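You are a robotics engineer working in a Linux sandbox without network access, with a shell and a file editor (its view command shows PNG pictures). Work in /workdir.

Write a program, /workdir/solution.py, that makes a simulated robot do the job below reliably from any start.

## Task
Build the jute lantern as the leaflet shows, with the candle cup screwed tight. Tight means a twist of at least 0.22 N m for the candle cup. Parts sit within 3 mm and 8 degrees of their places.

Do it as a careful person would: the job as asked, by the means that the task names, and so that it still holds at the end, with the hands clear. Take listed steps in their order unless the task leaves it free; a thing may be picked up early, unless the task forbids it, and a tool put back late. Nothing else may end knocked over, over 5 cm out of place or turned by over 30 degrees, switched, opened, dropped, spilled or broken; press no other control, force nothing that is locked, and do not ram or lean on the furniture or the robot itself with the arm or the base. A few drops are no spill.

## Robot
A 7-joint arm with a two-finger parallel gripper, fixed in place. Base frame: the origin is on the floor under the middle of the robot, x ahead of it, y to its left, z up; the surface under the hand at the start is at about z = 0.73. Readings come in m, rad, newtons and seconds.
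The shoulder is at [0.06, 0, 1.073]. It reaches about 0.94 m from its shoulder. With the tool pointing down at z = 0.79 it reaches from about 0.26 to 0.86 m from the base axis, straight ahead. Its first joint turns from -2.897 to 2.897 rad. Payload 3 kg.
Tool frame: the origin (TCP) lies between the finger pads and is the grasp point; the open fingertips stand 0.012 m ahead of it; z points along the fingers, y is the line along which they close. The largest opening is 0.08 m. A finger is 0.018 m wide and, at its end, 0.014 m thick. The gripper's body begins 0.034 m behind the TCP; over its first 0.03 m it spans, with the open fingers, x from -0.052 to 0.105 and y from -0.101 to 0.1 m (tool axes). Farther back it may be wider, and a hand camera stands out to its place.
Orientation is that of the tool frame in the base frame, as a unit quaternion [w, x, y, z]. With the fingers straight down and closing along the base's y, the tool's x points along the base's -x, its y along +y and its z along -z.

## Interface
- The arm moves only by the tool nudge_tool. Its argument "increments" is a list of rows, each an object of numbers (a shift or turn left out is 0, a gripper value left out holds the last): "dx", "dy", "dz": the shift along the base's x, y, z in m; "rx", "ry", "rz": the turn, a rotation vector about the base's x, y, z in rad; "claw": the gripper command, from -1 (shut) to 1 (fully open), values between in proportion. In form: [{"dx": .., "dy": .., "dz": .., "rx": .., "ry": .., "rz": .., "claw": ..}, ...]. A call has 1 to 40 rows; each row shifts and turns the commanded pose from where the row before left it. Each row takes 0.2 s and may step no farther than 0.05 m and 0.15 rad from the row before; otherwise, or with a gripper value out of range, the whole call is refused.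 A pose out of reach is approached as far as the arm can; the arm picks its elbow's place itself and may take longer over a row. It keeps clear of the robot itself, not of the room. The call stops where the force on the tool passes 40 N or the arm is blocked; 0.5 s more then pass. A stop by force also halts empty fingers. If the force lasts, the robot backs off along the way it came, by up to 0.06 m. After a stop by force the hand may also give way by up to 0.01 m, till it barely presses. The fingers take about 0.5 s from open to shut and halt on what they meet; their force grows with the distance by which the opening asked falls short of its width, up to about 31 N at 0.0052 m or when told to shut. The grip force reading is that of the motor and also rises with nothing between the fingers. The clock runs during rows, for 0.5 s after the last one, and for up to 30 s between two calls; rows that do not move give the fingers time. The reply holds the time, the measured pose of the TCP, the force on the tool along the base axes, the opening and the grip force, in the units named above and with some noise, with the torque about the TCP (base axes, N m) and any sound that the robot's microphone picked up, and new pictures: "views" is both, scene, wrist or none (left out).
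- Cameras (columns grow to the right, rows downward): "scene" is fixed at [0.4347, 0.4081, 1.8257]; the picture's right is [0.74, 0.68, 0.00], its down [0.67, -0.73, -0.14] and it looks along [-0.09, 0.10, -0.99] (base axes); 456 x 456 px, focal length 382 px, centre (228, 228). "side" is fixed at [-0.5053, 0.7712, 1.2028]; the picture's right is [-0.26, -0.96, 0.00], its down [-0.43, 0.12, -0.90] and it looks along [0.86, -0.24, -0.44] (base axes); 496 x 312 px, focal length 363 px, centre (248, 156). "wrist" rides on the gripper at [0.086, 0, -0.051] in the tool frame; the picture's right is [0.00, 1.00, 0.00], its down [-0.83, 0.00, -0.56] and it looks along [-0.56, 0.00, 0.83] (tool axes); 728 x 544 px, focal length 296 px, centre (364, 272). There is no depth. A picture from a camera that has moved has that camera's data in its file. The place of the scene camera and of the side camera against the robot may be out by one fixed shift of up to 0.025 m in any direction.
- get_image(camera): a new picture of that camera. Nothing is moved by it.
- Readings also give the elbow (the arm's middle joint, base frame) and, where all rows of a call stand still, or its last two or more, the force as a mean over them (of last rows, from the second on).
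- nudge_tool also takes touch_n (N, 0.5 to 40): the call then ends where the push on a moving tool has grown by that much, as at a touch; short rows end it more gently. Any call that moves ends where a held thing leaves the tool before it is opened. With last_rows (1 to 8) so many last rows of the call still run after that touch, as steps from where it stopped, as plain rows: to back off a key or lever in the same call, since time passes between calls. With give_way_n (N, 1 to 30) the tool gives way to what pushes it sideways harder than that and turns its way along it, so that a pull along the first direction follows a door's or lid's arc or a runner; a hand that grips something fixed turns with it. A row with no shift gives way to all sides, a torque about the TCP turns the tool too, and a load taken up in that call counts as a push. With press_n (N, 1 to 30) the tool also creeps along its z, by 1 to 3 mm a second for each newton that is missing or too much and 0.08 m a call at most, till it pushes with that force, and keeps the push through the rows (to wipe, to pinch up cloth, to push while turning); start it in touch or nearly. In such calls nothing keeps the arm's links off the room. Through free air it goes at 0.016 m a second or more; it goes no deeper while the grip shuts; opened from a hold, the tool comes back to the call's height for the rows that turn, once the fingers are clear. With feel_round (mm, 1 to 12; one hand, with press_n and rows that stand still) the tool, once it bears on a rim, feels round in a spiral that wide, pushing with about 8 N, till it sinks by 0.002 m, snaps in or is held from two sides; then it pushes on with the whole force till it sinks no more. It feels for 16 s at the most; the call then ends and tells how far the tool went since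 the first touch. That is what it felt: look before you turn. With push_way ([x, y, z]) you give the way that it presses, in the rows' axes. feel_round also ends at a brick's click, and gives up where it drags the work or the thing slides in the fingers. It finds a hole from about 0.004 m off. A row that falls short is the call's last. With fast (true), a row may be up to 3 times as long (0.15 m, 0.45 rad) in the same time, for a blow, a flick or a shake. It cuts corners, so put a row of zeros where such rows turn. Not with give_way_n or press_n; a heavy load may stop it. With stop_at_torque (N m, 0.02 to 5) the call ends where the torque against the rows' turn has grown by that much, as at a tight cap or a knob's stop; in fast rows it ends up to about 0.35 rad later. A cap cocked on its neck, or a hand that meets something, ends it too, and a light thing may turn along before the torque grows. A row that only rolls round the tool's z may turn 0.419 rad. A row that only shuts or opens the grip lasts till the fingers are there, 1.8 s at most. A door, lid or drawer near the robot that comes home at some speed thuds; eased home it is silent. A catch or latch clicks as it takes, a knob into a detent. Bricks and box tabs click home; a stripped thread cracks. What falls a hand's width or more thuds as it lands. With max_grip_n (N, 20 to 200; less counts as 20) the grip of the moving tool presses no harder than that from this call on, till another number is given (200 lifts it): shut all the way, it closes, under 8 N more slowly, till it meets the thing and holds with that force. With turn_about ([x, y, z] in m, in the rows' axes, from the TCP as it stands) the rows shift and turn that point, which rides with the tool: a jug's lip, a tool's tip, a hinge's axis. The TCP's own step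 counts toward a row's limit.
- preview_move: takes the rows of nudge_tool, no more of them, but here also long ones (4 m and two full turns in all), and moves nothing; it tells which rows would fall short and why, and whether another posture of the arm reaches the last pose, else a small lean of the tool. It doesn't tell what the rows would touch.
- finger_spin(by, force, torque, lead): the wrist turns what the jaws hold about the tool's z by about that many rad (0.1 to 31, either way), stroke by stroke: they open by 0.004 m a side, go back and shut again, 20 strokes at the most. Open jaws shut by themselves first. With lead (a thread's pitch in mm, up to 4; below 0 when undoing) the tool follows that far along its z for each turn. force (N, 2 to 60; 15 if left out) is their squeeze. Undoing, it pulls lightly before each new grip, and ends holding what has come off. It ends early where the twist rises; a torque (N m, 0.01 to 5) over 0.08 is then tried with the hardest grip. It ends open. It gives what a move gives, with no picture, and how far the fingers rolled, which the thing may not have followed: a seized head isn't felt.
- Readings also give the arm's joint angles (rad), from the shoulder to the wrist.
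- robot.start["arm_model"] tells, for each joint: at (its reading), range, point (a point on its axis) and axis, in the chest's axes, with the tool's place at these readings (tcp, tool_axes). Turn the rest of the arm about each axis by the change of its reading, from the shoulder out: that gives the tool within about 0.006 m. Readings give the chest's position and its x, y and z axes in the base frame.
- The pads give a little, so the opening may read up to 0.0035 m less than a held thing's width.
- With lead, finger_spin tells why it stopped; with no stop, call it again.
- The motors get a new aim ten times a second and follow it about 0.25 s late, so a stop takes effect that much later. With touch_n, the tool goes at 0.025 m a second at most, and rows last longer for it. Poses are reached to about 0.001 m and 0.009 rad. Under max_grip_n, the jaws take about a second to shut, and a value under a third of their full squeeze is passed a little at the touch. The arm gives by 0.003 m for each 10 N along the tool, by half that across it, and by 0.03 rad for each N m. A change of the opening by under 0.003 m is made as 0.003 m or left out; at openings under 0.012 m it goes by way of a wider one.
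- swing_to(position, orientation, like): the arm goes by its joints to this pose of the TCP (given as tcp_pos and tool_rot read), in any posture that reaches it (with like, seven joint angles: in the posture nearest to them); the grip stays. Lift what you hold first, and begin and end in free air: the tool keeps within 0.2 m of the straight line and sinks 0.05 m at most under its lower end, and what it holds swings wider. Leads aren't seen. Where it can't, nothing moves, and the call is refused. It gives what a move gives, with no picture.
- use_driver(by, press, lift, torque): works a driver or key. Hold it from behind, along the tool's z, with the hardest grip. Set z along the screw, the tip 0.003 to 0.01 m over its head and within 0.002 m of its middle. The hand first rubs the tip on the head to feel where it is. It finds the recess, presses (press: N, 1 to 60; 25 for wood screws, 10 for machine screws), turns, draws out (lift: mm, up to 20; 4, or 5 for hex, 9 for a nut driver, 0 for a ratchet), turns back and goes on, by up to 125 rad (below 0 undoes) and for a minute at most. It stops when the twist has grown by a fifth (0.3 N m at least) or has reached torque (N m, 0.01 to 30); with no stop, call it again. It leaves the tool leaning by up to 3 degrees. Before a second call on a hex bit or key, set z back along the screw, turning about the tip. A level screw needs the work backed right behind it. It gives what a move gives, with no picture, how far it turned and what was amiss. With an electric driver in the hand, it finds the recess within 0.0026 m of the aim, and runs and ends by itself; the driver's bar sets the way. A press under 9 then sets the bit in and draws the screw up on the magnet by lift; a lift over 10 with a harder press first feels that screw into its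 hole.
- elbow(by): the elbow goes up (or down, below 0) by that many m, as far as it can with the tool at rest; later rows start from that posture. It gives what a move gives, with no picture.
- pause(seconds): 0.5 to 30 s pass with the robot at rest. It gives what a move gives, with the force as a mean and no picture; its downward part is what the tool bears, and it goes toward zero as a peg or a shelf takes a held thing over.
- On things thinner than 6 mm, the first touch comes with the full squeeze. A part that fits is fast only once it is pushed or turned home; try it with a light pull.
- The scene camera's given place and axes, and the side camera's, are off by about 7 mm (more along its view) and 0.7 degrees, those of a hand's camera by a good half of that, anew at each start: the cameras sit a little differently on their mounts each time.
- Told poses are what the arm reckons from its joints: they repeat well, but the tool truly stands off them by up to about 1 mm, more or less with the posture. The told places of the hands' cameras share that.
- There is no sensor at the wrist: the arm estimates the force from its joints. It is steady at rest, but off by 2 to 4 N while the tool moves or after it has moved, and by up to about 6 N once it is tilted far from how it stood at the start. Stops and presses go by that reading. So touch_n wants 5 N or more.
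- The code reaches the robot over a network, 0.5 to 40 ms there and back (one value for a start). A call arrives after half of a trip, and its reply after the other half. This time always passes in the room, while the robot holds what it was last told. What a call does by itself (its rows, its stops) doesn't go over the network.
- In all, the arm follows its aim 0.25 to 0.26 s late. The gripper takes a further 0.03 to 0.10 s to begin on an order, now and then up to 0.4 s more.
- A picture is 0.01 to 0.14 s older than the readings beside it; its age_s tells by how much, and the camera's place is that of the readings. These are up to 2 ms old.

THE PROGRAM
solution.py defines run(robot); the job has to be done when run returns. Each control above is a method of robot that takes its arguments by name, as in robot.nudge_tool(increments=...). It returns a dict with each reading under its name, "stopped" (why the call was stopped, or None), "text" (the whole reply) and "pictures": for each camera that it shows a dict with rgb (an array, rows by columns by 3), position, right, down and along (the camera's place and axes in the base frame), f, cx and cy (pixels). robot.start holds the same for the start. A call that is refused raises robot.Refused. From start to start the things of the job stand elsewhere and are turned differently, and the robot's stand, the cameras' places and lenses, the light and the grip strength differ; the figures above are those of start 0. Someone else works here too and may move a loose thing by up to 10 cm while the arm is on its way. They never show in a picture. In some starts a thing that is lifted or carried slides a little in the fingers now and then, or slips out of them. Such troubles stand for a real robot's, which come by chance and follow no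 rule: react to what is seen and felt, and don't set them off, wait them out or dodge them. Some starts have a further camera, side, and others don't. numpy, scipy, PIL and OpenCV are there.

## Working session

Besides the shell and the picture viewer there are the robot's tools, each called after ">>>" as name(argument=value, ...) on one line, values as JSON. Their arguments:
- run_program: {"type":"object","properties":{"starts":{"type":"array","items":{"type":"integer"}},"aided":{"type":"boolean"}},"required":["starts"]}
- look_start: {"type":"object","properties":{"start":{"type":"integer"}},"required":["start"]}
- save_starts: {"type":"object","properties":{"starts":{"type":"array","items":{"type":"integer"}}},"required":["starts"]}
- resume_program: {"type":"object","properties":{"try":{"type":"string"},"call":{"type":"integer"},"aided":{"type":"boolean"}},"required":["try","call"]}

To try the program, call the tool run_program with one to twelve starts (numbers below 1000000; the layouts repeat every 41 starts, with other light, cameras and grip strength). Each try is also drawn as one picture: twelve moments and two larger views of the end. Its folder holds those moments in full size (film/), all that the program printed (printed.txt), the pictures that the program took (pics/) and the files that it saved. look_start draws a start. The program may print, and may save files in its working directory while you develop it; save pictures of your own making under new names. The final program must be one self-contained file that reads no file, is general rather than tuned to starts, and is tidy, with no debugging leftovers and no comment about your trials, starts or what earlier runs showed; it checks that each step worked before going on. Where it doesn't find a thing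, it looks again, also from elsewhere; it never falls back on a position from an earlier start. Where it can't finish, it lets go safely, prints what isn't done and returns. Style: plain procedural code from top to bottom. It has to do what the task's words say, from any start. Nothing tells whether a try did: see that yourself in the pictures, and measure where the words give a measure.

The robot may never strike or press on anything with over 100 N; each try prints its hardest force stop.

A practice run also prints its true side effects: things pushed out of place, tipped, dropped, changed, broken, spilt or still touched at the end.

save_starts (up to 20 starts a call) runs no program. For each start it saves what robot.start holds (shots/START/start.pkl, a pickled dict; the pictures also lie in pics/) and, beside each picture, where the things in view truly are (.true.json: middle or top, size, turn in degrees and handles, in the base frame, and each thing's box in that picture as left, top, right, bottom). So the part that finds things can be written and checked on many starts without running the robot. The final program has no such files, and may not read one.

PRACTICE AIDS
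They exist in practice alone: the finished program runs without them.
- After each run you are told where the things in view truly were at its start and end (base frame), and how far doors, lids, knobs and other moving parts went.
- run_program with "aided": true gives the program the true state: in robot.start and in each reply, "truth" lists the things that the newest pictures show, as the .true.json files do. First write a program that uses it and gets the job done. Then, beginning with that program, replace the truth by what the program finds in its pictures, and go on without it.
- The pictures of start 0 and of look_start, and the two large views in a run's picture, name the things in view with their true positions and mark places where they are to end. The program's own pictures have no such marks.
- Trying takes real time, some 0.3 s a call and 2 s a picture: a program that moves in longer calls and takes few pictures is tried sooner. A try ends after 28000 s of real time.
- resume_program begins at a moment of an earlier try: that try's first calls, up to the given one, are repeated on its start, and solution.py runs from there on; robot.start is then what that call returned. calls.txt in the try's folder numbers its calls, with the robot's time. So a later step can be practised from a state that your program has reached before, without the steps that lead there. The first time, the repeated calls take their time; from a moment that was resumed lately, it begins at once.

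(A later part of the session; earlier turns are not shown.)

>>> run_program(starts=[34,35,36,37,38,39,40,155])

```text
start 34: the program ran to its end; ended at 1019 s after 575 calls; force stops 0; side effects: none; picture: runs/084_start34/film.png
truly, at the start (base frame, m): wound drum middle [0.389, 0.636, 0.749], turned -149.0 degrees; walnut disc middle [0.23, 0.571, 0.743], turned -94.0 degrees; wound drum middle [0.156, 0.655, 0.749], turned -140.0 degrees; walnut disc middle [0.105, 0.59, 0.743], turned -2.0 degrees; wound drum middle [0.001, 0.576, 0.745], turned -134.0 degrees; walnut disc middle [0.117, 0.735, 0.743], turned 100.0 degrees; wound drum middle [0.071, 0.68, 0.747], turned 34.0 degrees; slotted lantern floor middle [0.456, 0.21, 0.748], turned 173.0 degrees; battery candle middle [0.645, 0.223, 0.764], turned 38.0 degrees; wound shade panel middle [0.63, 0.326, 0.783], turned -46.0 degrees; wound shade panel middle [0.666, 0.361, 0.783], turned -46.0 degrees; wound shade panel middle [0.728, 0.226, 0.783], turned -46.0 degrees; wound shade panel middle [0.764, 0.261, 0.783], turned -46.0 degrees; lantern roof middle [0.696, 0.118, 0.756], turned -69.0 degrees; candle cup middle [0.587, 0.27, 0.75], turned 134.0 degrees; shade board middle [0.618, 0.217, 0.739], turned -46.0 degrees
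truly, at the end (base frame, m): wound drum middle [0.42, 0.449, 0.765], turned -121.0 degrees; walnut disc middle [0.42, 0.449, 0.813], turned -110.0 degrees; wound drum middle [0.42, 0.449, 0.797], turned 178.0 degrees; walnut disc middle [0.421, 0.449, 0.781], turned -64.0 degrees; wound drum middle [0.42, 0.449, 0.828], turned 163.0 degrees; walnut disc middle [0.421, 0.449, 0.843], turned 83.0 degrees; wound drum middle [0.42, 0.45, 0.857], turned -29.0 degrees; slotted lantern floor middle [0.42, 0.449, 0.876], turned -154.0 degrees; battery candle middle [0.42, 0.45, 0.924], turned 64.0 degrees; wound shade panel middle [0.459, 0.468, 0.917], turned -64.0 degrees; wound shade panel middle [0.381, 0.431, 0.917], turned -64.0 degrees; wound shade panel middle [0.401, 0.488, 0.917], turned -154.0 degrees; wound shade panel middle [0.439, 0.41, 0.917], turned -154.0 degrees; lantern roof middle [0.421, 0.448, 0.97], turned -65.0 degrees; candle cup middle [0.42, 0.449, 0.898], turned -74.0 degrees; lantern foot middle [0.42, 0.449, 0.813], turned -62.0 degrees
Setback: the red drum has been moved.
The lantern is built.

start 35: the program ran to its end; ended at 1002 s after 568 calls; force stops 0; side effects: none; picture: runs/084_start35/film.png
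truly, at the start (base frame, m): wound drum middle [0.021, 0.506, 0.749], turned 165.0 degrees; walnut disc middle [0.005, 0.616, 0.743], turned 151.0 degrees; wound drum middle [0.057, 0.7, 0.749], turned -45.0 degrees; walnut disc middle [0.151, 0.612, 0.743], turned -12.0 degrees; wound drum middle [0.244, 0.752, 0.747], turned -34.0 degrees; walnut disc middle [0.073, 0.626, 0.743], turned -98.0 degrees; wound drum middle [0.165, 0.506, 0.747], turned -168.0 degrees; slotted lantern floor middle [0.421, 0.192, 0.748], turned -44.0 degrees; battery candle middle [0.633, 0.182, 0.764], turned -5.0 degrees; wound shade panel middle [0.557, 0.318, 0.783], turned -44.0 degrees; wound shade panel middle [0.591, 0.354, 0.783], turned -44.0 degrees; wound shade panel middle [0.657, 0.221, 0.783], turned -44.0 degrees; wound shade panel middle [0.692, 0.257, 0.783], turned -44.0 degrees; lantern roof middle [0.543, 0.049, 0.756], turned 97.0 degrees; candle cup middle [0.545, 0.244, 0.75], turned 99.0 degrees; drum board middle [0.12, 0.636, 0.737], turned -45.0 degrees
truly, at the end (base frame, m): wound drum middle [0.35, 0.448, 0.765], turned 125.0 degrees; walnut disc middle [0.349, 0.449, 0.843], turned 89.0 degrees; wound drum middle [0.35, 0.448, 0.797], turned -87.0 degrees; walnut disc middle [0.35, 0.448, 0.813], turned -51.0 degrees; wound drum middle [0.35, 0.448, 0.828], turned -163.0 degrees; walnut disc middle [0.35, 0.448, 0.781], turned -139.0 degrees; wound drum middle [0.35, 0.449, 0.857], turned 152.0 degrees; slotted lantern floor middle [0.35, 0.449, 0.876], turned -64.0 degrees; battery candle middle [0.35, 0.449, 0.924], turned 43.0 degrees; wound shade panel middle [0.331, 0.488, 0.917], turned -154.0 degrees; wound shade panel middle [0.369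, 0.41, 0.917], turned -154.0 degrees; wound shade panel middle [0.388, 0.468, 0.917], turned -64.0 degrees; wound shade panel middle [0.311, 0.431, 0.917], turned -64.0 degrees; lantern roof middle [0.35, 0.45, 0.97], turned 116.0 degrees; candle cup middle [0.35, 0.449, 0.898], turned -68.0 degrees; lantern foot middle [0.35, 0.449, 0.813], turned -62.0 degrees
The lantern is built.

start 36: the program ran to its end; ended at 1025 s after 575 calls; force stops 0; side effects: none; picture: runs/084_start36/film.png
truly, at the start (base frame, m): wound drum middle [0.686, 0.403, 0.749], turned 89.0 degrees; walnut disc middle [0.498, 0.555, 0.743], turned -139.0 degrees; wound drum middle [0.488, 0.486, 0.749], turned 111.0 degrees; walnut disc middle [0.441, 0.57, 0.743], turned -17.0 degrees; wound drum middle [0.628, 0.531, 0.748], turned 19.0 degrees; walnut disc middle [0.489, 0.304, 0.743], turned 44.0 degrees; wound drum middle [0.435, 0.409, 0.747], turned 35.0 degrees; slotted lantern floor middle [0.436, -0.151, 0.748], turned 1.0 degrees; battery candle middle [0.532, -0.262, 0.764], turned -109.0 degrees; wound shade panel middle [0.613, -0.113, 0.783], turned -88.0 degrees; wound shade panel middle [0.663, -0.111, 0.783], turned -88.0 degrees; wound shade panel middle [0.618, -0.253, 0.783], turned -88.0 degrees; wound shade panel middle [0.668, -0.251, 0.783], turned -88.0 degrees; lantern roof middle [0.415, -0.305, 0.756], turned 172.0 degrees; candle cup middle [0.561, -0.144, 0.75], turned -179.0 degrees; lantern foot middle [0.565, 0.12, 0.813], turned -90.0 degrees
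truly, at the end (base frame, m): wound drum middle [0.564, 0.119, 0.765], turned 48.0 degrees; wound drum middle [0.563, 0.119, 0.797], turned 68.0 degrees; wound drum middle [0.564, 0.119, 0.828], turned -34.0 degrees; walnut disc middle [0.563, 0.119, 0.781], turned 3.0 degrees; wound drum middle [0.564, 0.119, 0.857], turned -30.0 degrees; slotted lantern floor middle [0.564, 0.119, 0.876], turned -22.0 degrees; battery candle middle [0.564, 0.119, 0.924], turned -63.0 degrees; wound shade panel middle [0.603, 0.103, 0.917], turned -112.0 degrees; wound shade panel middle [0.548, 0.079, 0.917], turned 158.0 degrees; wound shade panel middle [0.58, 0.159, 0.917], turned 158.0 degrees; wound shade panel middle [0.524, 0.135, 0.917], turned -112.0 degrees; lantern roof middle [0.562, 0.119, 0.97], turned -113.0 degrees; candle cup middle [0.563, 0.119, 0.898], turned 15.0 degrees; lantern foot middle [0.563, 0.119, 0.813], turned -109.0 degrees; leaflet middle [0.817, 0.118, 0.863], turned -91.0 degrees; shade board middle [0.531, -0.186, 0.739], turned -88.0 degrees
Setback: the yellow drum is not where it was seen.
The lantern is built.

start 37: the program ran to its end; ended at 939 s after 542 calls; force stops 0; side effects: none; picture: runs/084_start37/film.png
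truly, at the start (base frame, m): wound drum middle [0.669, 0.264, 0.749], turned 170.0 degrees; walnut disc middle [0.459, 0.466, 0.743], turned -163.0 degrees; wound drum middle [0.47, 0.397, 0.749], turned 119.0 degrees; walnut disc middle [0.5, 0.323, 0.743], turned 81.0 degrees; wound drum middle [0.609, 0.34, 0.748], turned -91.0 degrees; walnut disc middle [0.441, 0.246, 0.743], turned 115.0 degrees; wound drum middle [0.517, 0.197, 0.747], turned -21.0 degrees; slotted lantern floor middle [0.418, -0.21, 0.748], turned 76.0 degrees; battery candle middle [0.531, -0.162, 0.764], turned -171.0 degrees; wound shade panel middle [0.603, -0.177, 0.783], turned -89.0 degrees; wound shade panel middle [0.653, -0.176, 0.783], turned -89.0 degrees; wound shade panel middle [0.606, -0.317, 0.783], turned -89.0 degrees; wound shade panel middle [0.656, -0.316, 0.783], turned -89.0 degrees; lantern roof middle [0.427, -0.401, 0.756], turned 125.0 degrees; candle cup middle [0.541, -0.241, 0.75], turned 32.0 degrees; shade board middle [0.52, -0.249, 0.739], turned -89.0 degrees
truly, at the end (base frame, m): wound drum middle [0.561, 0.019, 0.765], turned 175.0 degrees; walnut disc middle [0.561, 0.019, 0.781], turned 135.0 degrees; wound drum middle [0.561, 0.019, 0.797], turned 35.0 degrees; walnut disc middle [0.56, 0.019, 0.813], turned -24.0 degrees; wound drum middle [0.56, 0.019, 0.828], turned -133.0 degrees; walnut disc middle [0.561, 0.019, 0.843], turned 75.0 degrees; wound drum middle [0.561, 0.019, 0.857], turned -62.0 degrees; slotted lantern floor middle [0.561, 0.019, 0.876], turned 74.0 degrees; battery candle middle [0.561, 0.019, 0.924], turned -119.0 degrees; wound shade panel middle [0.519, 0.03, 0.917], turned -106.0 degrees; wound shade panel middle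 [0.602, 0.008, 0.917], turned -106.0 degrees; wound shade panel middle [0.572, 0.061, 0.917], turned 164.0 degrees; wound shade panel middle [0.549, -0.022, 0.917], turned 164.0 degrees; lantern roof middle [0.561, 0.019, 0.97], turned 164.0 degrees; candle cup middle [0.561, 0.019, 0.898], turned -171.0 degrees; lantern foot middle [0.561, 0.019, 0.813], turned -107.0 degrees
The lantern is built.

start 38: the program ran to its end; ended at 1043 s after 579 calls; force stops 0; side effects: none; picture: runs/084_start38/film.png
truly, at the start (base frame, m): wound drum middle [0.184, 0.625, 0.749], turned -23.0 degrees; walnut disc middle [-0.042, 0.759, 0.743], turned 98.0 degrees; wound drum middle [0.013, 0.8, 0.749], turned -41.0 degrees; walnut disc middle [0.029, 0.72, 0.743], turned 127.0 degrees; wound drum middle [-0.032, 0.676, 0.748], turned 39.0 degrees; walnut disc middle [0.12, 0.669, 0.743], turned -90.0 degrees; wound drum middle [0.095, 0.767, 0.747], turned -171.0 degrees; slotted lantern floor middle [0.349, 0.331, 0.748], turned -46.0 degrees; battery candle middle [0.576, 0.296, 0.764], turned 16.0 degrees; wound shade panel middle [0.488, 0.454, 0.783], turned -46.0 degrees; wound shade panel middle [0.524, 0.489, 0.783], turned -46.0 degrees; wound shade panel middle [0.586, 0.354, 0.783], turned -46.0 degrees; wound shade panel middle [0.622, 0.389, 0.783], turned -46.0 degrees; lantern roof middle [0.461, 0.217, 0.756], turned -46.0 degrees; candle cup middle [0.491, 0.359, 0.75], turned 111.0 degrees; lantern foot middle [0.315, 0.555, 0.813], turned -45.0 degrees
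truly, at the end (base frame, m): wound drum middle [0.314, 0.555, 0.765], turned -30.0 degrees; walnut disc middle [0.314, 0.556, 0.843], turned 82.0 degrees; wound drum middle [0.314, 0.556, 0.797], turned -169.0 degrees; walnut disc middle [0.315, 0.554, 0.813], turned 64.0 degrees; wound drum middle [0.315, 0.555, 0.828], turned -22.0 degrees; walnut disc middle [0.314, 0.556, 0.781], turned -106.0 degrees; wound drum middle [0.315, 0.555, 0.857], turned -161.0 degrees; slotted lantern floor middle [0.315, 0.555, 0.876], turned -61.0 degrees; battery candle middle [0.314, 0.556, 0.924], turned -91.0 degrees; wound shade panel middle [0.277, 0.534, 0.917], turned -61.0 degrees; wound shade panel middle [0.335, 0.517, 0.917], turned -151.0 degrees; wound shade panel middle [0.352, 0.576, 0.917], turned -61.0 degrees; wound shade panel middle [0.295, 0.592, 0.917], turned -151.0 degrees; lantern roof middle [0.315, 0.555, 0.97], turned 29.0 degrees; candle cup middle [0.314, 0.555, 0.898], turned -30.0 degrees; lantern foot middle [0.314, 0.555, 0.813], turned -61.0 degrees
Setback: the white drum is not where it was seen.
The lantern is built.

start 39: the program ran to its end; ended at 1180 s after 654 calls; force stops 0; side effects: none; picture: runs/084_start39/film.png
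truly, at the start (base frame, m): wound drum middle [0.308, 0.157, 0.749], turned 99.0 degrees; walnut disc middle [0.368, 0.459, 0.743], turned -21.0 degrees; wound drum middle [0.417, 0.372, 0.749], turned -15.0 degrees; walnut disc middle [0.376, 0.245, 0.743], turned -149.0 degrees; wound drum middle [0.581, 0.401, 0.748], turned -88.0 degrees; walnut disc middle [0.433, 0.2, 0.743], turned -69.0 degrees; wound drum middle [0.433, 0.299, 0.747], turned -176.0 degrees; slotted lantern floor middle [0.324, -0.228, 0.748], turned -89.0 degrees; battery candle middle [0.487, -0.388, 0.764], turned 156.0 degrees; wound shade panel middle [0.529, -0.225, 0.783], turned -91.0 degrees; wound shade panel middle [0.579, -0.225, 0.783], turned -91.0 degrees; wound shade panel middle [0.527, -0.365, 0.783], turned -91.0 degrees; wound shade panel middle [0.577, -0.365, 0.783], turned -91.0 degrees; lantern roof middle [0.345, -0.403, 0.756], turned -29.0 degrees; candle cup middle [0.462, -0.273, 0.75], turned 142.0 degrees; lantern foot middle [0.465, 0.02, 0.813], turned -90.0 degrees
truly, at the end (base frame, m): wound drum middle [0.466, 0.021, 0.765], turned 109.0 degrees; walnut disc middle [0.466, 0.021, 0.843], turned -128.0 degrees; wound drum middle [0.465, 0.021, 0.797], turned -73.0 degrees; walnut disc middle [0.465, 0.021, 0.781], turned 178.0 degrees; wound drum middle [0.465, 0.021, 0.828], turned -147.0 degrees; walnut disc middle [0.465, 0.021, 0.813], turned -104.0 degrees; wound drum middle [0.465, 0.021, 0.857], turned 124.0 degrees; slotted lantern floor middle [0.465, 0.021, 0.876], turned -17.0 degrees; battery candle middle [0.466, 0.021, 0.924], turned -153.0 degrees; wound shade panel middle [0.424, 0.034, 0.917], turned -107.0 degrees; wound shade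 panel middle [0.507, 0.009, 0.916], turned -107.0 degrees; wound shade panel middle [0.478, 0.062, 0.917], turned 163.0 degrees; wound shade panel middle [0.453, -0.02, 0.917], turned 163.0 degrees; lantern roof middle [0.465, 0.021, 0.97], turned 73.0 degrees; candle cup middle [0.465, 0.021, 0.898], turned -176.0 degrees; lantern foot middle [0.465, 0.021, 0.813], turned -102.0 degrees
Setback: the walnut disc is not where it was seen.
The lantern is built.

start 40: the program ran to its end; ended at 946 s after 546 calls; force stops 0; side effects: none; picture: runs/084_start40/film.png
truly, at the start (base frame, m): wound drum middle [0.563, 0.299, 0.749], turned 105.0 degrees; walnut disc middle [0.438, 0.539, 0.743], turned -157.0 degrees; wound drum middle [0.498, 0.524, 0.749], turned -90.0 degrees; walnut disc middle [0.421, 0.465, 0.743], turned -106.0 degrees; wound drum middle [0.658, 0.503, 0.748], turned -153.0 degrees; walnut disc middle [0.433, 0.334, 0.743], turned 163.0 degrees; wound drum middle [0.481, 0.435, 0.747], turned -125.0 degrees; slotted lantern floor middle [0.378, -0.092, 0.748], turned -94.0 degrees; battery candle middle [0.484, -0.076, 0.764], turned -6.0 degrees; wound shade panel middle [0.562, -0.115, 0.783], turned -94.0 degrees; wound shade panel middle [0.612, -0.118, 0.783], turned -94.0 degrees; wound shade panel middle [0.552, -0.254, 0.783], turned -94.0 degrees; wound shade panel middle [0.602, -0.258, 0.783], turned -94.0 degrees; lantern roof middle [0.379, -0.273, 0.756], turned 111.0 degrees; candle cup middle [0.504, -0.172, 0.75], turned 122.0 degrees; drum board middle [0.498, 0.434, 0.737], turned -90.0 degrees
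truly, at the end (base frame, m): wound drum middle [0.514, 0.121, 0.765], turned 67.0 degrees; walnut disc middle [0.514, 0.121, 0.843], turned 164.0 degrees; wound drum middle [0.514, 0.121, 0.797], turned -171.0 degrees; walnut disc middle [0.514, 0.121, 0.813], turned 126.0 degrees; wound drum middle [0.514, 0.12, 0.828], turned -167.0 degrees; walnut disc middle [0.514, 0.122, 0.781], turned 81.0 degrees; wound drum middle [0.515, 0.121, 0.857], turned -164.0 degrees; slotted lantern floor middle [0.514, 0.121, 0.876], turned -106.0 degrees; battery candle middle [0.514, 0.122, 0.924], turned 46.0 degrees; wound shade panel middle [0.555, 0.109, 0.917], turned -106.0 degrees; wound shade panel middle [0.503, 0.08, 0.917], turned 164.0 degrees; wound shade panel middle [0.527, 0.162, 0.917], turned 164.0 degrees; wound shade panel middle [0.473, 0.133, 0.917], turned -106.0 degrees; lantern roof middle [0.514, 0.121, 0.97], turned 163.0 degrees; candle cup middle [0.514, 0.121, 0.898], turned -41.0 degrees; lantern foot middle [0.514, 0.121, 0.813], turned -105.0 degrees
The lantern is built.

start 155: the program ran to its end; ended at 1047 s after 592 calls; force stops 0; side effects: none; picture: runs/084_start155/film.png
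truly, at the start (base frame, m): wound drum middle [0.286, 0.714, 0.749], turned 68.0 degrees; walnut disc middle [0.129, 0.576, 0.743], turned 130.0 degrees; wound drum middle [0.153, 0.665, 0.749], turned 61.0 degrees; walnut disc middle [0.077, 0.6, 0.743], turned -81.0 degrees; wound drum middle [0.186, 0.799, 0.748], turned 65.0 degrees; walnut disc middle [0.007, 0.677, 0.743], turned 168.0 degrees; wound drum middle [0.086, 0.744, 0.747], turned 123.0 degrees; slotted lantern floor middle [0.443, 0.252, 0.748], turned -48.0 degrees; battery candle middle [0.597, 0.254, 0.764], turned 75.0 degrees; wound shade panel middle [0.586, 0.37, 0.783], turned -48.0 degrees; wound shade panel middle [0.623, 0.403, 0.783], turned -48.0 degrees; wound shade panel middle [0.681, 0.266, 0.783], turned -48.0 degrees; wound shade panel middle [0.718, 0.3, 0.783], turned -48.0 degrees; lantern roof middle [0.63, 0.125, 0.756], turned -11.0 degrees; candle cup middle [0.505, 0.328, 0.75], turned 60.0 degrees; shade board middle [0.571, 0.261, 0.739], turned -48.0 degrees
truly, at the end (base frame, m): wound drum middle [0.385, 0.483, 0.765], turned 76.0 degrees; walnut disc middle [0.385, 0.483, 0.813], turned 92.0 degrees; wound drum middle [0.385, 0.483, 0.797], turned 24.0 degrees; walnut disc middle [0.385, 0.484, 0.781], turned -117.0 degrees; wound drum middle [0.385, 0.483, 0.828], turned 73.0 degrees; walnut disc middle [0.385, 0.483, 0.843], turned 157.0 degrees; wound drum middle [0.385, 0.483, 0.857], turned 81.0 degrees; slotted lantern floor middle [0.385, 0.483, 0.876], turned -57.0 degrees; battery candle middle [0.385, 0.484, 0.924], turned 130.0 degrees; wound shade panel middle [0.349, 0.46, 0.917], turned -57.0 degrees; wound shade panel middle [0.409, 0.447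, 0.917], turned -147.0 degrees; wound shade panel middle [0.421, 0.507, 0.917], turned -57.0 degrees; wound shade panel middle [0.362, 0.519, 0.917], turned -147.0 degrees; lantern roof middle [0.385, 0.483, 0.97], turned 33.0 degrees; candle cup middle [0.385, 0.483, 0.898], turned -111.0 degrees; lantern foot middle [0.385, 0.483, 0.813], turned -60.0 degrees
Setback: the walnut disc slipped out of the fingers.
The lantern is built.
```

```bash
cd /workdir && python -c "
import cv2,numpy as np
cv2.imwrite('/tmp/a.png',np.hstack([cv2.imread(f'runs/084_start{s}/film.png')[600:,690:1230] for s in (36,39)]))"; md5sum solution.py; grep -c pause runs/084_start*/calls.txt
```

```text
69451116d41a63c95af58d2438ca7d4b  solution.py
runs/084_start155/calls.txt:6
runs/084_start34/calls.txt:4
runs/084_start35/calls.txt:4
runs/084_start36/calls.txt:4
runs/084_start37/calls.txt:4
runs/084_start38/calls.txt:6
runs/084_start39/calls.txt:7
runs/084_start40/calls.txt:4
```

View /tmp/a.png

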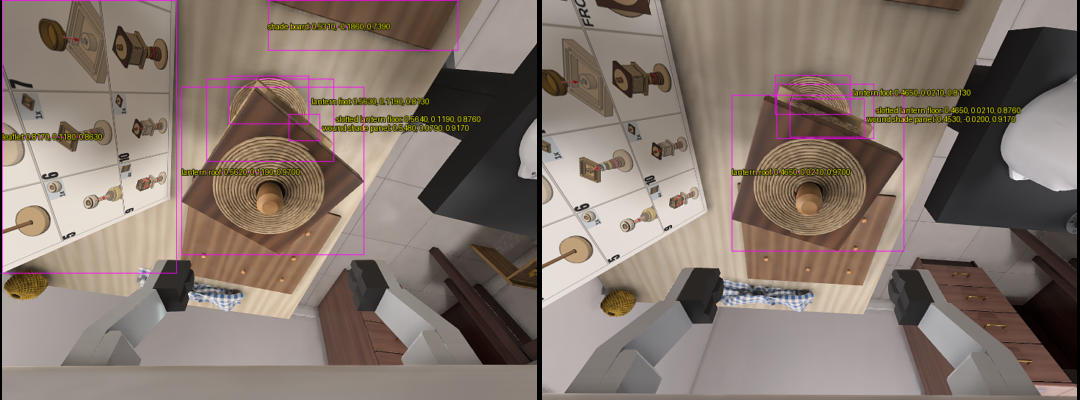

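>>> run_program(starts=[206,207,209,212,214,217,219,221,222,224])

```text
start 206: the program ran to its end; ended at 2156 s after 1101 calls; force stops 0; side effects: none; picture: runs/085_start206/film.png
truly, at the start (base frame, m): wound drum middle [0.477, -0.231, 0.749], turned -126.0 degrees; walnut disc middle [0.475, 0.016, 0.743], turned 58.0 degrees; wound drum middle [0.569, 0.065, 0.749], turned -155.0 degrees; walnut disc middle [0.481, -0.115, 0.743], turned 91.0 degrees; wound drum middle [0.668, -0.109, 0.748], turned 89.0 degrees; walnut disc middle [0.425, -0.07, 0.743], turned 60.0 degrees; wound drum middle [0.504, -0.047, 0.747], turned -61.0 degrees; slotted lantern floor middle [0.105, -0.387, 0.748], turned -54.0 degrees; battery candle middle [0.185, -0.473, 0.764], turned 21.0 degrees; wound shade panel middle [0.215, -0.499, 0.783], turned -133.0 degrees; wound shade panel middle [0.252, -0.533, 0.783], turned -133.0 degrees; wound shade panel middle [0.12, -0.602, 0.783], turned -133.0 degrees; wound shade panel middle [0.157, -0.636, 0.783], turned -133.0 degrees; lantern roof middle [-0.055, -0.514, 0.756], turned 147.0 degrees; candle cup middle [0.028, -0.599, 0.75], turned -34.0 degrees; lantern foot middle [0.343, -0.315, 0.813], turned -135.0 degrees
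truly, at the end (base frame, m): wound drum middle [0.352, -0.314, 0.765], turned -178.0 degrees; walnut disc middle [0.352, -0.315, 0.781], turned -57.0 degrees; wound drum middle [0.352, -0.314, 0.797], turned 107.0 degrees; walnut disc middle [0.352, -0.315, 0.813], turned 53.0 degrees; wound drum middle [0.352, -0.315, 0.828], turned 36.0 degrees; walnut disc middle [0.353, -0.315, 0.843], turned 7.0 degrees; wound drum middle [0.353, -0.315, 0.857], turned -108.0 degrees; slotted lantern floor middle [0.352, -0.315, 0.876], turned -74.0 degrees; battery candle middle [0.353, -0.314, 0.924], turned 64.0 degrees; wound shade panel middle [0.341, -0.271, 0.917], turned -164.0 degrees; wound shade panel middle [0.365, -0.357, 0.917], turned 16.0 degrees; wound shade panel middle [0.389, -0.423, 0.734], turned -145.0 degrees; wound shade panel middle [0.273, -0.325, 0.752], turned 116.0 degrees; lantern roof middle [-0.055, -0.514, 0.756], turned 147.0 degrees; candle cup middle [0.352, -0.314, 0.898], turned 145.0 degrees; napkin middle [0.773, -0.003, 0.743], its own corners [[0.701, 0.128, 0.731], [0.731, 0.062, 0.73], [0.837, -0.157, 0.731], [0.806, 0.018, 0.74]], 25% lying open
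Setback: the white drum is not where it was seen.
Setback: the candle cup slipped out of the fingers.
Setback: the panel slipped out of the fingers.
Setback: a panel has left its slot.
Setback: the panel does not go in.
Setback: the panel does not go in.
Setback: a panel has left its slot.
Setback: the hand has no room to take the fallen panel.
Setback: the hand has no room to take the fallen panel.
Setback: the hand has no room to take the panel.
Not done: slot in the panel, put on the roof.

start 207: the program ran to its end; ended at 957 s after 552 calls; force stops 0; side effects: none; picture: runs/085_start207/film.png
truly, at the start (base frame, m): wound drum middle [0.185, 0.751, 0.747], turned -135.0 degrees; walnut disc middle [-0.057, 0.653, 0.743], turned 159.0 degrees; wound drum middle [0.067, 0.634, 0.749], turned -85.0 degrees; walnut disc middle [0.0, 0.596, 0.743], turned 25.0 degrees; wound drum middle [0.17, 0.56, 0.748], turned -65.0 degrees; walnut disc middle [0.035, 0.495, 0.743], turned -47.0 degrees; wound drum middle [0.093, 0.541, 0.747], turned -71.0 degrees; slotted lantern floor middle [0.327, 0.194, 0.748], turned 18.0 degrees; battery candle middle [0.554, 0.155, 0.764], turned -148.0 degrees; wound shade panel middle [0.494, 0.321, 0.783], turned -49.0 degrees; wound shade panel middle [0.531, 0.354, 0.783], turned -49.0 degrees; wound shade panel middle [0.586, 0.215, 0.783], turned -49.0 degrees; wound shade panel middle [0.624, 0.248, 0.783], turned -49.0 degrees; lantern roof middle [0.459, 0.112, 0.756], turned -145.0 degrees; candle cup middle [0.448, 0.267, 0.75], turned 131.0 degrees; drum board middle [0.054, 0.636, 0.737], turned -47.0 degrees
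truly, at the end (base frame, m): wound drum middle [0.282, 0.445, 0.765], turned 85.0 degrees; walnut disc middle [0.283, 0.444, 0.843], turned 77.0 degrees; wound drum middle [0.282, 0.444, 0.797], turned -144.0 degrees; walnut disc middle [0.282, 0.445, 0.813], turned 11.0 degrees; wound drum middle [0.282, 0.444, 0.828], turned -103.0 degrees; walnut disc middle [0.282, 0.445, 0.781], turned -83.0 degrees; wound drum middle [0.282, 0.445, 0.857], turned -108.0 degrees; slotted lantern floor middle [0.282, 0.444, 0.876], turned 30.0 degrees; battery candle middle [0.282, 0.445, 0.924], turned -118.0 degrees; wound shade panel middle [0.32, 0.466, 0.917], turned -61.0 degrees; wound shade panel middle [0.245, 0.424, 0.917], turned -61.0 degrees; wound shade panel middle [0.261, 0.482, 0.917], turned -150.0 degrees; wound shade panel middle [0.303, 0.407, 0.917], turned -151.0 degrees; lantern roof middle [0.283, 0.444, 0.97], turned -61.0 degrees; candle cup middle [0.282, 0.444, 0.898], turned -33.0 degrees; lantern foot middle [0.282, 0.444, 0.813], turned -59.0 degrees
The lantern is built.

start 209: the program ran to its end; ended at 976 s after 549 calls; force stops 0; side effects: none; picture: runs/085_start209/film.png
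truly, at the start (base frame, m): wound drum middle [0.594, 0.484, 0.749], turned -2.0 degrees; walnut disc middle [0.428, 0.405, 0.743], turned -171.0 degrees; wound drum middle [0.512, 0.475, 0.749], turned 139.0 degrees; walnut disc middle [0.397, 0.609, 0.743], turned -1.0 degrees; wound drum middle [0.485, 0.327, 0.748], turned 15.0 degrees; walnut disc middle [0.377, 0.416, 0.743], turned 175.0 degrees; wound drum middle [0.403, 0.526, 0.747], turned -74.0 degrees; slotted lantern floor middle [0.363, -0.118, 0.748], turned -13.0 degrees; battery candle middle [0.483, -0.089, 0.764], turned -71.0 degrees; wound shade panel middle [0.548, -0.053, 0.783], turned -90.0 degrees; wound shade panel middle [0.598, -0.053, 0.783], turned -90.0 degrees; wound shade panel middle [0.548, -0.193, 0.783], turned -90.0 degrees; wound shade panel middle [0.598, -0.193, 0.783], turned -90.0 degrees; lantern roof middle [0.374, -0.268, 0.756], turned -118.0 degrees; candle cup middle [0.496, -0.273, 0.75], turned 134.0 degrees; lantern foot middle [0.515, 0.17, 0.813], turned -90.0 degrees
truly, at the end (base frame, m): wound drum middle [0.514, 0.17, 0.765], turned -22.0 degrees; walnut disc middle [0.515, 0.17, 0.813], turned 124.0 degrees; wound drum middle [0.515, 0.171, 0.797], turned 118.0 degrees; walnut disc middle [0.515, 0.171, 0.781], turned -65.0 degrees; wound drum middle [0.515, 0.171, 0.828], turned -26.0 degrees; walnut disc middle [0.515, 0.171, 0.843], turned 113.0 degrees; wound drum middle [0.515, 0.171, 0.857], turned -139.0 degrees; slotted lantern floor middle [0.515, 0.171, 0.876], turned -22.0 degrees; battery candle middle [0.515, 0.172, 0.924], turned -3.0 degrees; wound shade panel middle [0.555, 0.154, 0.917], turned -112.0 degrees; wound shade panel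 middle [0.499, 0.131, 0.917], turned 158.0 degrees; wound shade panel middle [0.531, 0.211, 0.917], turned -22.0 degrees; wound shade panel middle [0.475, 0.187, 0.917], turned -112.0 degrees; lantern roof middle [0.514, 0.171, 0.97], turned -22.0 degrees; candle cup middle [0.515, 0.171, 0.898], turned 23.0 degrees; lantern foot middle [0.515, 0.171, 0.813], turned -110.0 degrees
The lantern is built.

start 212: the program ran to its end; ended at 1068 s after 578 calls; force stops 0; side effects: none; picture: runs/085_start212/film.png
truly, at the start (base frame, m): wound drum middle [0.285, 0.704, 0.749], turned -45.0 degrees; walnut disc middle [-0.021, 0.693, 0.743], turned -45.0 degrees; wound drum middle [0.021, 0.742, 0.749], turned 102.0 degrees; walnut disc middle [0.083, 0.651, 0.743], turned -13.0 degrees; wound drum middle [0.197, 0.83, 0.748], turned 110.0 degrees; walnut disc middle [0.125, 0.607, 0.743], turned 75.0 degrees; wound drum middle [0.13, 0.696, 0.747], turned 29.0 degrees; slotted lantern floor middle [0.408, 0.267, 0.748], turned -100.0 degrees; battery candle middle [0.705, 0.25, 0.764], turned 11.0 degrees; wound shade panel middle [0.549, 0.403, 0.783], turned -48.0 degrees; wound shade panel middle [0.587, 0.436, 0.783], turned -48.0 degrees; wound shade panel middle [0.643, 0.299, 0.783], turned -48.0 degrees; wound shade panel middle [0.68, 0.332, 0.783], turned -48.0 degrees; lantern roof middle [0.614, 0.17, 0.756], turned -106.0 degrees; candle cup middle [0.467, 0.39, 0.75], turned 32.0 degrees; lantern foot middle [0.35, 0.52, 0.813], turned -45.0 degrees
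truly, at the end (base frame, m): wound drum middle [0.349, 0.521, 0.765], turned -97.0 degrees; walnut disc middle [0.35, 0.522, 0.843], turned -110.0 degrees; wound drum middle [0.349, 0.52, 0.797], turned 14.0 degrees; walnut disc middle [0.35, 0.521, 0.813], turned -100.0 degrees; wound drum middle [0.35, 0.521, 0.828], turned -26.0 degrees; walnut disc middle [0.35, 0.521, 0.781], turned 33.0 degrees; wound drum middle [0.35, 0.521, 0.857], turned -13.0 degrees; slotted lantern floor middle [0.35, 0.521, 0.876], turned -66.0 degrees; battery candle middle [0.351, 0.52, 0.924], turned -166.0 degrees; wound shade panel middle [0.389, 0.538, 0.917], turned -66.0 degrees; wound shade panel middle [0.367, 0.482, 0.917], turned -156.0 degrees; wound shade panel middle [0.311, 0.503, 0.917], turned -66.0 degrees; wound shade panel middle [0.332, 0.56, 0.917], turned -156.0 degrees; lantern roof middle [0.35, 0.521, 0.97], turned -65.0 degrees; candle cup middle [0.349, 0.521, 0.898], turned -138.0 degrees; lantern foot middle [0.349, 0.521, 0.813], turned -64.0 degrees
Setback: the brown drum is not where it was seen.
The lantern is built.

start 214: the program ran to its end; ended at 954 s after 540 calls; force stops 0; side effects: none; picture: runs/085_start214/film.png
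truly, at the start (base frame, m): wound drum middle [0.273, 0.592, 0.749], turned -77.0 degrees; walnut disc middle [-0.056, 0.623, 0.743], turned -133.0 degrees; wound drum middle [0.023, 0.582, 0.749], turned 101.0 degrees; walnut disc middle [0.107, 0.55, 0.743], turned 40.0 degrees; wound drum middle [0.16, 0.73, 0.748], turned 132.0 degrees; walnut disc middle [0.104, 0.465, 0.743], turned -109.0 degrees; wound drum middle [0.187, 0.536, 0.747], turned 81.0 degrees; slotted lantern floor middle [0.342, 0.189, 0.748], turned -86.0 degrees; battery candle middle [0.513, 0.137, 0.764], turned 150.0 degrees; wound shade panel middle [0.494, 0.284, 0.783], turned -42.0 degrees; wound shade panel middle [0.528, 0.321, 0.783], turned -42.0 degrees; wound shade panel middle [0.598, 0.191, 0.783], turned -42.0 degrees; wound shade panel middle [0.632, 0.228, 0.783], turned -42.0 degrees; lantern roof middle [0.58, 0.059, 0.756], turned -142.0 degrees; candle cup middle [0.428, 0.258, 0.75], turned -41.0 degrees; drum board middle [0.082, 0.605, 0.737], turned -44.0 degrees
truly, at the end (base frame, m): wound drum middle [0.314, 0.414, 0.765], turned -47.0 degrees; walnut disc middle [0.314, 0.414, 0.813], turned -172.0 degrees; wound drum middle [0.314, 0.414, 0.797], turned 63.0 degrees; walnut disc middle [0.314, 0.414, 0.781], turned -63.0 degrees; wound drum middle [0.315, 0.414, 0.828], turned 90.0 degrees; walnut disc middle [0.314, 0.414, 0.843], turned -174.0 degrees; wound drum middle [0.314, 0.415, 0.857], turned 41.0 degrees; slotted lantern floor middle [0.314, 0.415, 0.876], turned -59.0 degrees; battery candle middle [0.314, 0.415, 0.924], turned -157.0 degrees; wound shade panel middle [0.276, 0.393, 0.917], turned -59.0 degrees; wound shade panel middle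 [0.336, 0.378, 0.917], turned -149.0 degrees; wound shade panel middle [0.292, 0.452, 0.917], turned -149.0 degrees; wound shade panel middle [0.35, 0.437, 0.917], turned -59.0 degrees; lantern roof middle [0.313, 0.414, 0.97], turned -60.0 degrees; candle cup middle [0.314, 0.414, 0.898], turned 160.0 degrees; lantern foot middle [0.314, 0.414, 0.813], turned -60.0 degrees
The lantern is built.

start 217: the program ran to its end; ended at 953 s after 543 calls; force stops 0; side effects: none; picture: runs/085_start217/film.png
truly, at the start (base frame, m): wound drum middle [0.66, 0.392, 0.749], turned -30.0 degrees; walnut disc middle [0.52, 0.515, 0.743], turned -114.0 degrees; wound drum middle [0.556, 0.582, 0.749], turned 2.0 degrees; walnut disc middle [0.584, 0.485, 0.743], turned -28.0 degrees; wound drum middle [0.473, 0.591, 0.748], turned -114.0 degrees; walnut disc middle [0.5, 0.342, 0.743], turned -105.0 degrees; wound drum middle [0.558, 0.399, 0.747], turned -16.0 degrees; slotted lantern floor middle [0.562, -0.01, 0.748], turned -115.0 degrees; battery candle middle [0.57, -0.243, 0.764], turned 146.0 degrees; wound shade panel middle [0.676, -0.059, 0.783], turned -94.0 degrees; wound shade panel middle [0.726, -0.063, 0.783], turned -94.0 degrees; wound shade panel middle [0.666, -0.199, 0.783], turned -94.0 degrees; wound shade panel middle [0.716, -0.203, 0.783], turned -94.0 degrees; lantern roof middle [0.46, -0.172, 0.756], turned -100.0 degrees; candle cup middle [0.605, -0.125, 0.75], turned -173.0 degrees; lantern foot middle [0.615, 0.17, 0.813], turned -90.0 degrees
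truly, at the end (base frame, m): wound drum middle [0.615, 0.17, 0.765], turned -113.0 degrees; walnut disc middle [0.615, 0.17, 0.813], turned -151.0 degrees; wound drum middle [0.615, 0.17, 0.797], turned -80.0 degrees; walnut disc middle [0.615, 0.17, 0.843], turned -65.0 degrees; wound drum middle [0.615, 0.17, 0.828], turned -165.0 degrees; walnut disc middle [0.615, 0.17, 0.781], turned -142.0 degrees; wound drum middle [0.615, 0.169, 0.857], turned -8.0 degrees; slotted lantern floor middle [0.615, 0.17, 0.876], turned -105.0 degrees; battery candle middle [0.616, 0.17, 0.924], turned -161.0 degrees; wound shade panel middle [0.657, 0.159, 0.917], turned -105.0 degrees; wound shade panel middle [0.574, 0.181, 0.917], turned -105.0 degrees; wound shade panel middle [0.627, 0.212, 0.917], turned 165.0 degrees; wound shade panel middle [0.604, 0.128, 0.917], turned 165.0 degrees; lantern roof middle [0.615, 0.17, 0.97], turned -16.0 degrees; candle cup middle [0.615, 0.17, 0.898], turned 29.0 degrees; lantern foot middle [0.615, 0.17, 0.813], turned -105.0 degrees
The lantern is built.

start 219: the program ran to its end; ended at 1093 s after 611 calls; force stops 0; side effects: none; picture: runs/085_start219/film.png
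truly, at the start (base frame, m): wound drum middle [0.113, 0.395, 0.749], turned -91.0 degrees; walnut disc middle [-0.025, 0.566, 0.743], turned -45.0 degrees; wound drum middle [0.053, 0.644, 0.749], turned -45.0 degrees; walnut disc middle [0.077, 0.56, 0.743], turned 90.0 degrees; wound drum middle [0.119, 0.709, 0.748], turned -13.0 degrees; walnut disc middle [0.216, 0.505, 0.743], turned -3.0 degrees; wound drum middle [0.164, 0.472, 0.747], turned 154.0 degrees; slotted lantern floor middle [0.397, 0.13, 0.748], turned -151.0 degrees; battery candle middle [0.702, 0.11, 0.764], turned -142.0 degrees; wound shade panel middle [0.537, 0.242, 0.783], turned -45.0 degrees; wound shade panel middle [0.572, 0.278, 0.783], turned -45.0 degrees; wound shade panel middle [0.636, 0.144, 0.783], turned -45.0 degrees; wound shade panel middle [0.671, 0.18, 0.783], turned -45.0 degrees; lantern roof middle [0.505, 0.043, 0.756], turned 137.0 degrees; candle cup middle [0.519, 0.171, 0.75], turned -15.0 degrees; shade board middle [0.527, 0.133, 0.739], turned -45.0 degrees
truly, at the end (base frame, m): wound drum middle [0.35, 0.377, 0.765], turned -150.0 degrees; walnut disc middle [0.35, 0.378, 0.843], turned -179.0 degrees; wound drum middle [0.35, 0.377, 0.797], turned -108.0 degrees; walnut disc middle [0.35, 0.377, 0.813], turned 30.0 degrees; wound drum middle [0.35, 0.377, 0.828], turned -72.0 degrees; walnut disc middle [0.35, 0.377, 0.781], turned 5.0 degrees; wound drum middle [0.35, 0.377, 0.857], turned 117.0 degrees; slotted lantern floor middle [0.35, 0.377, 0.876], turned -151.0 degrees; battery candle middle [0.35, 0.377, 0.924], turned 0.0 degrees; wound shade panel middle [0.313, 0.356, 0.917], turned -61.0 degrees; wound shade panel middle [0.37,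 0.339, 0.917], turned -151.0 degrees; wound shade panel middle [0.329, 0.415, 0.917], turned -151.0 degrees; wound shade panel middle [0.388, 0.398, 0.917], turned -61.0 degrees; lantern roof middle [0.35, 0.377, 0.97], turned -151.0 degrees; candle cup middle [0.35, 0.377, 0.898], turned 160.0 degrees; lantern foot middle [0.35, 0.377, 0.813], turned -59.0 degrees
Setback: the walnut disc slipped out of the fingers.
The lantern is built.

start 221: the program ran to its end; ended at 1024 s after 571 calls; force stops 0; side effects: none; picture: runs/085_start221/film.png
truly, at the start (base frame, m): wound drum middle [0.632, 0.241, 0.749], turned 169.0 degrees; walnut disc middle [0.431, 0.307, 0.743], turned -121.0 degrees; wound drum middle [0.56, 0.427, 0.749], turned 32.0 degrees; walnut disc middle [0.453, 0.516, 0.743], turned -20.0 degrees; wound drum middle [0.697, 0.375, 0.748], turned -25.0 degrees; walnut disc middle [0.463, 0.37, 0.743], turned 148.0 degrees; wound drum middle [0.548, 0.276, 0.747], turned -91.0 degrees; slotted lantern floor middle [0.448, -0.165, 0.748], turned 92.0 degrees; battery candle middle [0.617, -0.364, 0.764], turned -6.0 degrees; wound shade panel middle [0.627, -0.152, 0.783], turned -91.0 degrees; wound shade panel middle [0.677, -0.152, 0.783], turned -91.0 degrees; wound shade panel middle [0.625, -0.292, 0.783], turned -91.0 degrees; wound shade panel middle [0.675, -0.292, 0.783], turned -91.0 degrees; lantern roof middle [0.42, -0.311, 0.756], turned 20.0 degrees; candle cup middle [0.564, -0.246, 0.75], turned 16.0 degrees; shade board middle [0.541, -0.22, 0.739], turned -91.0 degrees
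truly, at the end (base frame, m): wound drum middle [0.57, 0.072, 0.765], turned 129.0 degrees; walnut disc middle [0.57, 0.072, 0.813], turned 177.0 degrees; wound drum middle [0.57, 0.071, 0.797], turned -30.0 degrees; walnut disc middle [0.57, 0.072, 0.843], turned -83.0 degrees; wound drum middle [0.57, 0.072, 0.828], turned -110.0 degrees; walnut disc middle [0.569, 0.071, 0.781], turned 131.0 degrees; wound drum middle [0.569, 0.072, 0.857], turned -131.0 degrees; slotted lantern floor middle [0.57, 0.071, 0.876], turned 161.0 degrees; battery candle middle [0.57, 0.071, 0.924], turned 132.0 degrees; wound shade panel middle [0.585, 0.112, 0.917], turned 161.0 degrees; wound shade panel middle [0.556, 0.031, 0.917], turned 161.0 degrees; wound shade panel middle [0.611, 0.058, 0.917], turned -109.0 degrees; wound shade panel middle [0.529, 0.085, 0.917], turned -109.0 degrees; lantern roof middle [0.571, 0.072, 0.97], turned 71.0 degrees; candle cup middle [0.57, 0.072, 0.898], turned -170.0 degrees; lantern foot middle [0.57, 0.072, 0.813], turned -107.0 degrees
The lantern is built.

start 222: the program ran to its end; ended at 1076 s after 598 calls; force stops 0; side effects: none; picture: runs/085_start222/film.png
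truly, at the start (base frame, m): wound drum middle [0.597, 0.4, 0.749], turned 63.0 degrees; walnut disc middle [0.335, 0.508, 0.743], turned -92.0 degrees; wound drum middle [0.398, 0.452, 0.749], turned -6.0 degrees; walnut disc middle [0.353, 0.56, 0.743], turned -47.0 degrees; wound drum middle [0.599, 0.506, 0.748], turned 14.0 degrees; walnut disc middle [0.451, 0.543, 0.743], turned -164.0 degrees; wound drum middle [0.398, 0.384, 0.747], turned -126.0 degrees; slotted lantern floor middle [0.311, -0.107, 0.748], turned -87.0 degrees; battery candle middle [0.458, -0.322, 0.764], turned -153.0 degrees; wound shade panel middle [0.496, -0.109, 0.783], turned -87.0 degrees; wound shade panel middle [0.546, -0.107, 0.783], turned -87.0 degrees; wound shade panel middle [0.502, -0.249, 0.783], turned -87.0 degrees; wound shade panel middle [0.552, -0.246, 0.783], turned -87.0 degrees; lantern roof middle [0.349, -0.317, 0.756], turned 0.0 degrees; candle cup middle [0.436, -0.089, 0.75], turned -165.0 degrees; lantern foot middle [0.465, 0.12, 0.813], turned -90.0 degrees
truly, at the end (base frame, m): wound drum middle [0.464, 0.12, 0.765], turned 22.0 degrees; walnut disc middle [0.464, 0.12, 0.843], turned -156.0 degrees; wound drum middle [0.464, 0.12, 0.797], turned -69.0 degrees; walnut disc middle [0.463, 0.12, 0.781], turned -111.0 degrees; wound drum middle [0.464, 0.12, 0.828], turned -27.0 degrees; walnut disc middle [0.464, 0.121, 0.813], turned 131.0 degrees; wound drum middle [0.465, 0.12, 0.857], turned -169.0 degrees; slotted lantern floor middle [0.464, 0.12, 0.876], turned -23.0 degrees; battery candle middle [0.464, 0.121, 0.924], turned -86.0 degrees; wound shade panel middle [0.48, 0.159, 0.917], turned 157.0 degrees; wound shade panel middle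 [0.504, 0.103, 0.917], turned -113.0 degrees; wound shade panel middle [0.424, 0.137, 0.917], turned -113.0 degrees; wound shade panel middle [0.447, 0.08, 0.917], turned 157.0 degrees; lantern roof middle [0.465, 0.12, 0.97], turned 67.0 degrees; candle cup middle [0.464, 0.12, 0.898], turned 28.0 degrees; lantern foot middle [0.464, 0.12, 0.813], turned -109.0 degrees
Setback: the floor has been moved.
The lantern is built.

start 224: the program ran to its end; ended at 1019 s after 568 calls; force stops 0; side effects: none; picture: runs/085_start224/film.png
truly, at the start (base frame, m): wound drum middle [0.519, 0.349, 0.749], turned 67.0 degrees; walnut disc middle [0.371, 0.451, 0.743], turned -71.0 degrees; wound drum middle [0.435, 0.455, 0.749], turned -90.0 degrees; walnut disc middle [0.325, 0.365, 0.743], turned -90.0 degrees; wound drum middle [0.501, 0.485, 0.748], turned -5.0 degrees; walnut disc middle [0.455, 0.244, 0.743], turned -131.0 degrees; wound drum middle [0.42, 0.345, 0.747], turned -35.0 degrees; slotted lantern floor middle [0.338, -0.108, 0.748], turned -26.0 degrees; battery candle middle [0.43, -0.368, 0.764], turned 86.0 degrees; wound shade panel middle [0.521, -0.149, 0.783], turned -89.0 degrees; wound shade panel middle [0.571, -0.148, 0.783], turned -89.0 degrees; wound shade panel middle [0.524, -0.289, 0.783], turned -89.0 degrees; wound shade panel middle [0.574, -0.288, 0.783], turned -89.0 degrees; lantern roof middle [0.322, -0.284, 0.756], turned 104.0 degrees; candle cup middle [0.451, -0.16, 0.75], turned 91.0 degrees; shade board middle [0.437, -0.221, 0.739], turned -89.0 degrees
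truly, at the end (base frame, m): wound drum middle [0.464, 0.069, 0.765], turned 0.0 degrees; walnut disc middle [0.463, 0.069, 0.843], turned -164.0 degrees; wound drum middle [0.464, 0.07, 0.797], turned -115.0 degrees; walnut disc middle [0.464, 0.069, 0.813], turned -157.0 degrees; wound drum middle [0.464, 0.07, 0.828], turned -119.0 degrees; walnut disc middle [0.464, 0.07, 0.781], turned -177.0 degrees; wound drum middle [0.464, 0.069, 0.857], turned -104.0 degrees; slotted lantern floor middle [0.463, 0.07, 0.876], turned -23.0 degrees; battery candle middle [0.463, 0.069, 0.924], turned 153.0 degrees; wound shade panel middle [0.48, 0.109, 0.917], turned 157.0 degrees; wound shade panel middle [0.446, 0.03, 0.917], turned 157.0 degrees; wound shade panel middle [0.424, 0.087, 0.917], turned -113.0 degrees; wound shade panel middle [0.503, 0.053, 0.917], turned -113.0 degrees; lantern roof middle [0.464, 0.07, 0.97], turned 157.0 degrees; candle cup middle [0.464, 0.07, 0.898], turned -77.0 degrees; lantern foot middle [0.464, 0.07, 0.813], turned -112.0 degrees
Setback: the yellow drum has been moved.
The lantern is built.
```

```bash
cd /workdir && md5sum solution.py && wc -l solution.py && ls src && cat runs/085_start206/printed.txt | head -60 && ls runs/085_start206 && ls runs/085_start206/pics | grep png | wc -l && cat dev/pics.py
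```

```text
69451116d41a63c95af58d2438ca7d4b  solution.py
1581 solution.py
10_base.py
20_shapes.py
25_clear.py
30_vision.py
35_calib.py
40_find.py
50_survey.py
60_pick.py
70_place.py
90_run.py
Setback: the white drum is not where it was seen.
Setback: the candle cup slipped out of the fingers.
Setback: the panel slipped out of the fingers.
Setback: a panel has left its slot.
Setback: the panel does not go in.
Setback: the panel does not go in.
Setback: a panel has left its slot.
Setback: the hand has no room to take the fallen panel.
Setback: the hand has no room to take the fallen panel.
Setback: the hand has no room to take the panel.
Not done: slot in the panel, put on the roof.
calls.txt
film
film.png
pics
printed.txt
solution.py
249
exec(open('/workdir/dev/env.py').read())
import json
np.set_printoptions(suppress=True,precision=3,linewidth=200)
def pics(r):
  for f in sorted(glob.glob(f'runs/{r}/pics/*_wrist.json'), key=lambda f:int(os.path.basename(f).split('_')[0])):
    n=int(os.path.basename(f).split('_')[0]); j=json.load(open(f)); cam=frame(j['position'],camera_axes(j)); yield n,cam@np.linalg.inv(NOM),f[:-4]+'png'
def show(r,a,b):
  for n,t,f in pics(r):
    if a<=n<=b: print(n,t[:3,3],'w %.1f'%wrist_angle(t),'lean %.2f'%np.linalg.norm(lean_of(-t[:3,2])),'bend %.2f'%wrist_bend(t))
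def sheet(r,ns,out,cols=4,s=.5):
  ims=[]
  for n,t,f in pics(r):
    if n in ns:
      im=cv2.resize(cv2.imread(f),None,fx=s,fy=s,interpolation=cv2.INTER_AREA); cv2.putText(im,str(n),(5,20),0,.7,(0,255,255),2); ims.append(im)
  while len(ims)%cols: ims.append(0*ims[0])
  cv2.imwrite(out,np.vstack([np.hstack(ims[i:i+cols]) for i in range(0,len(ims),cols)]))
```

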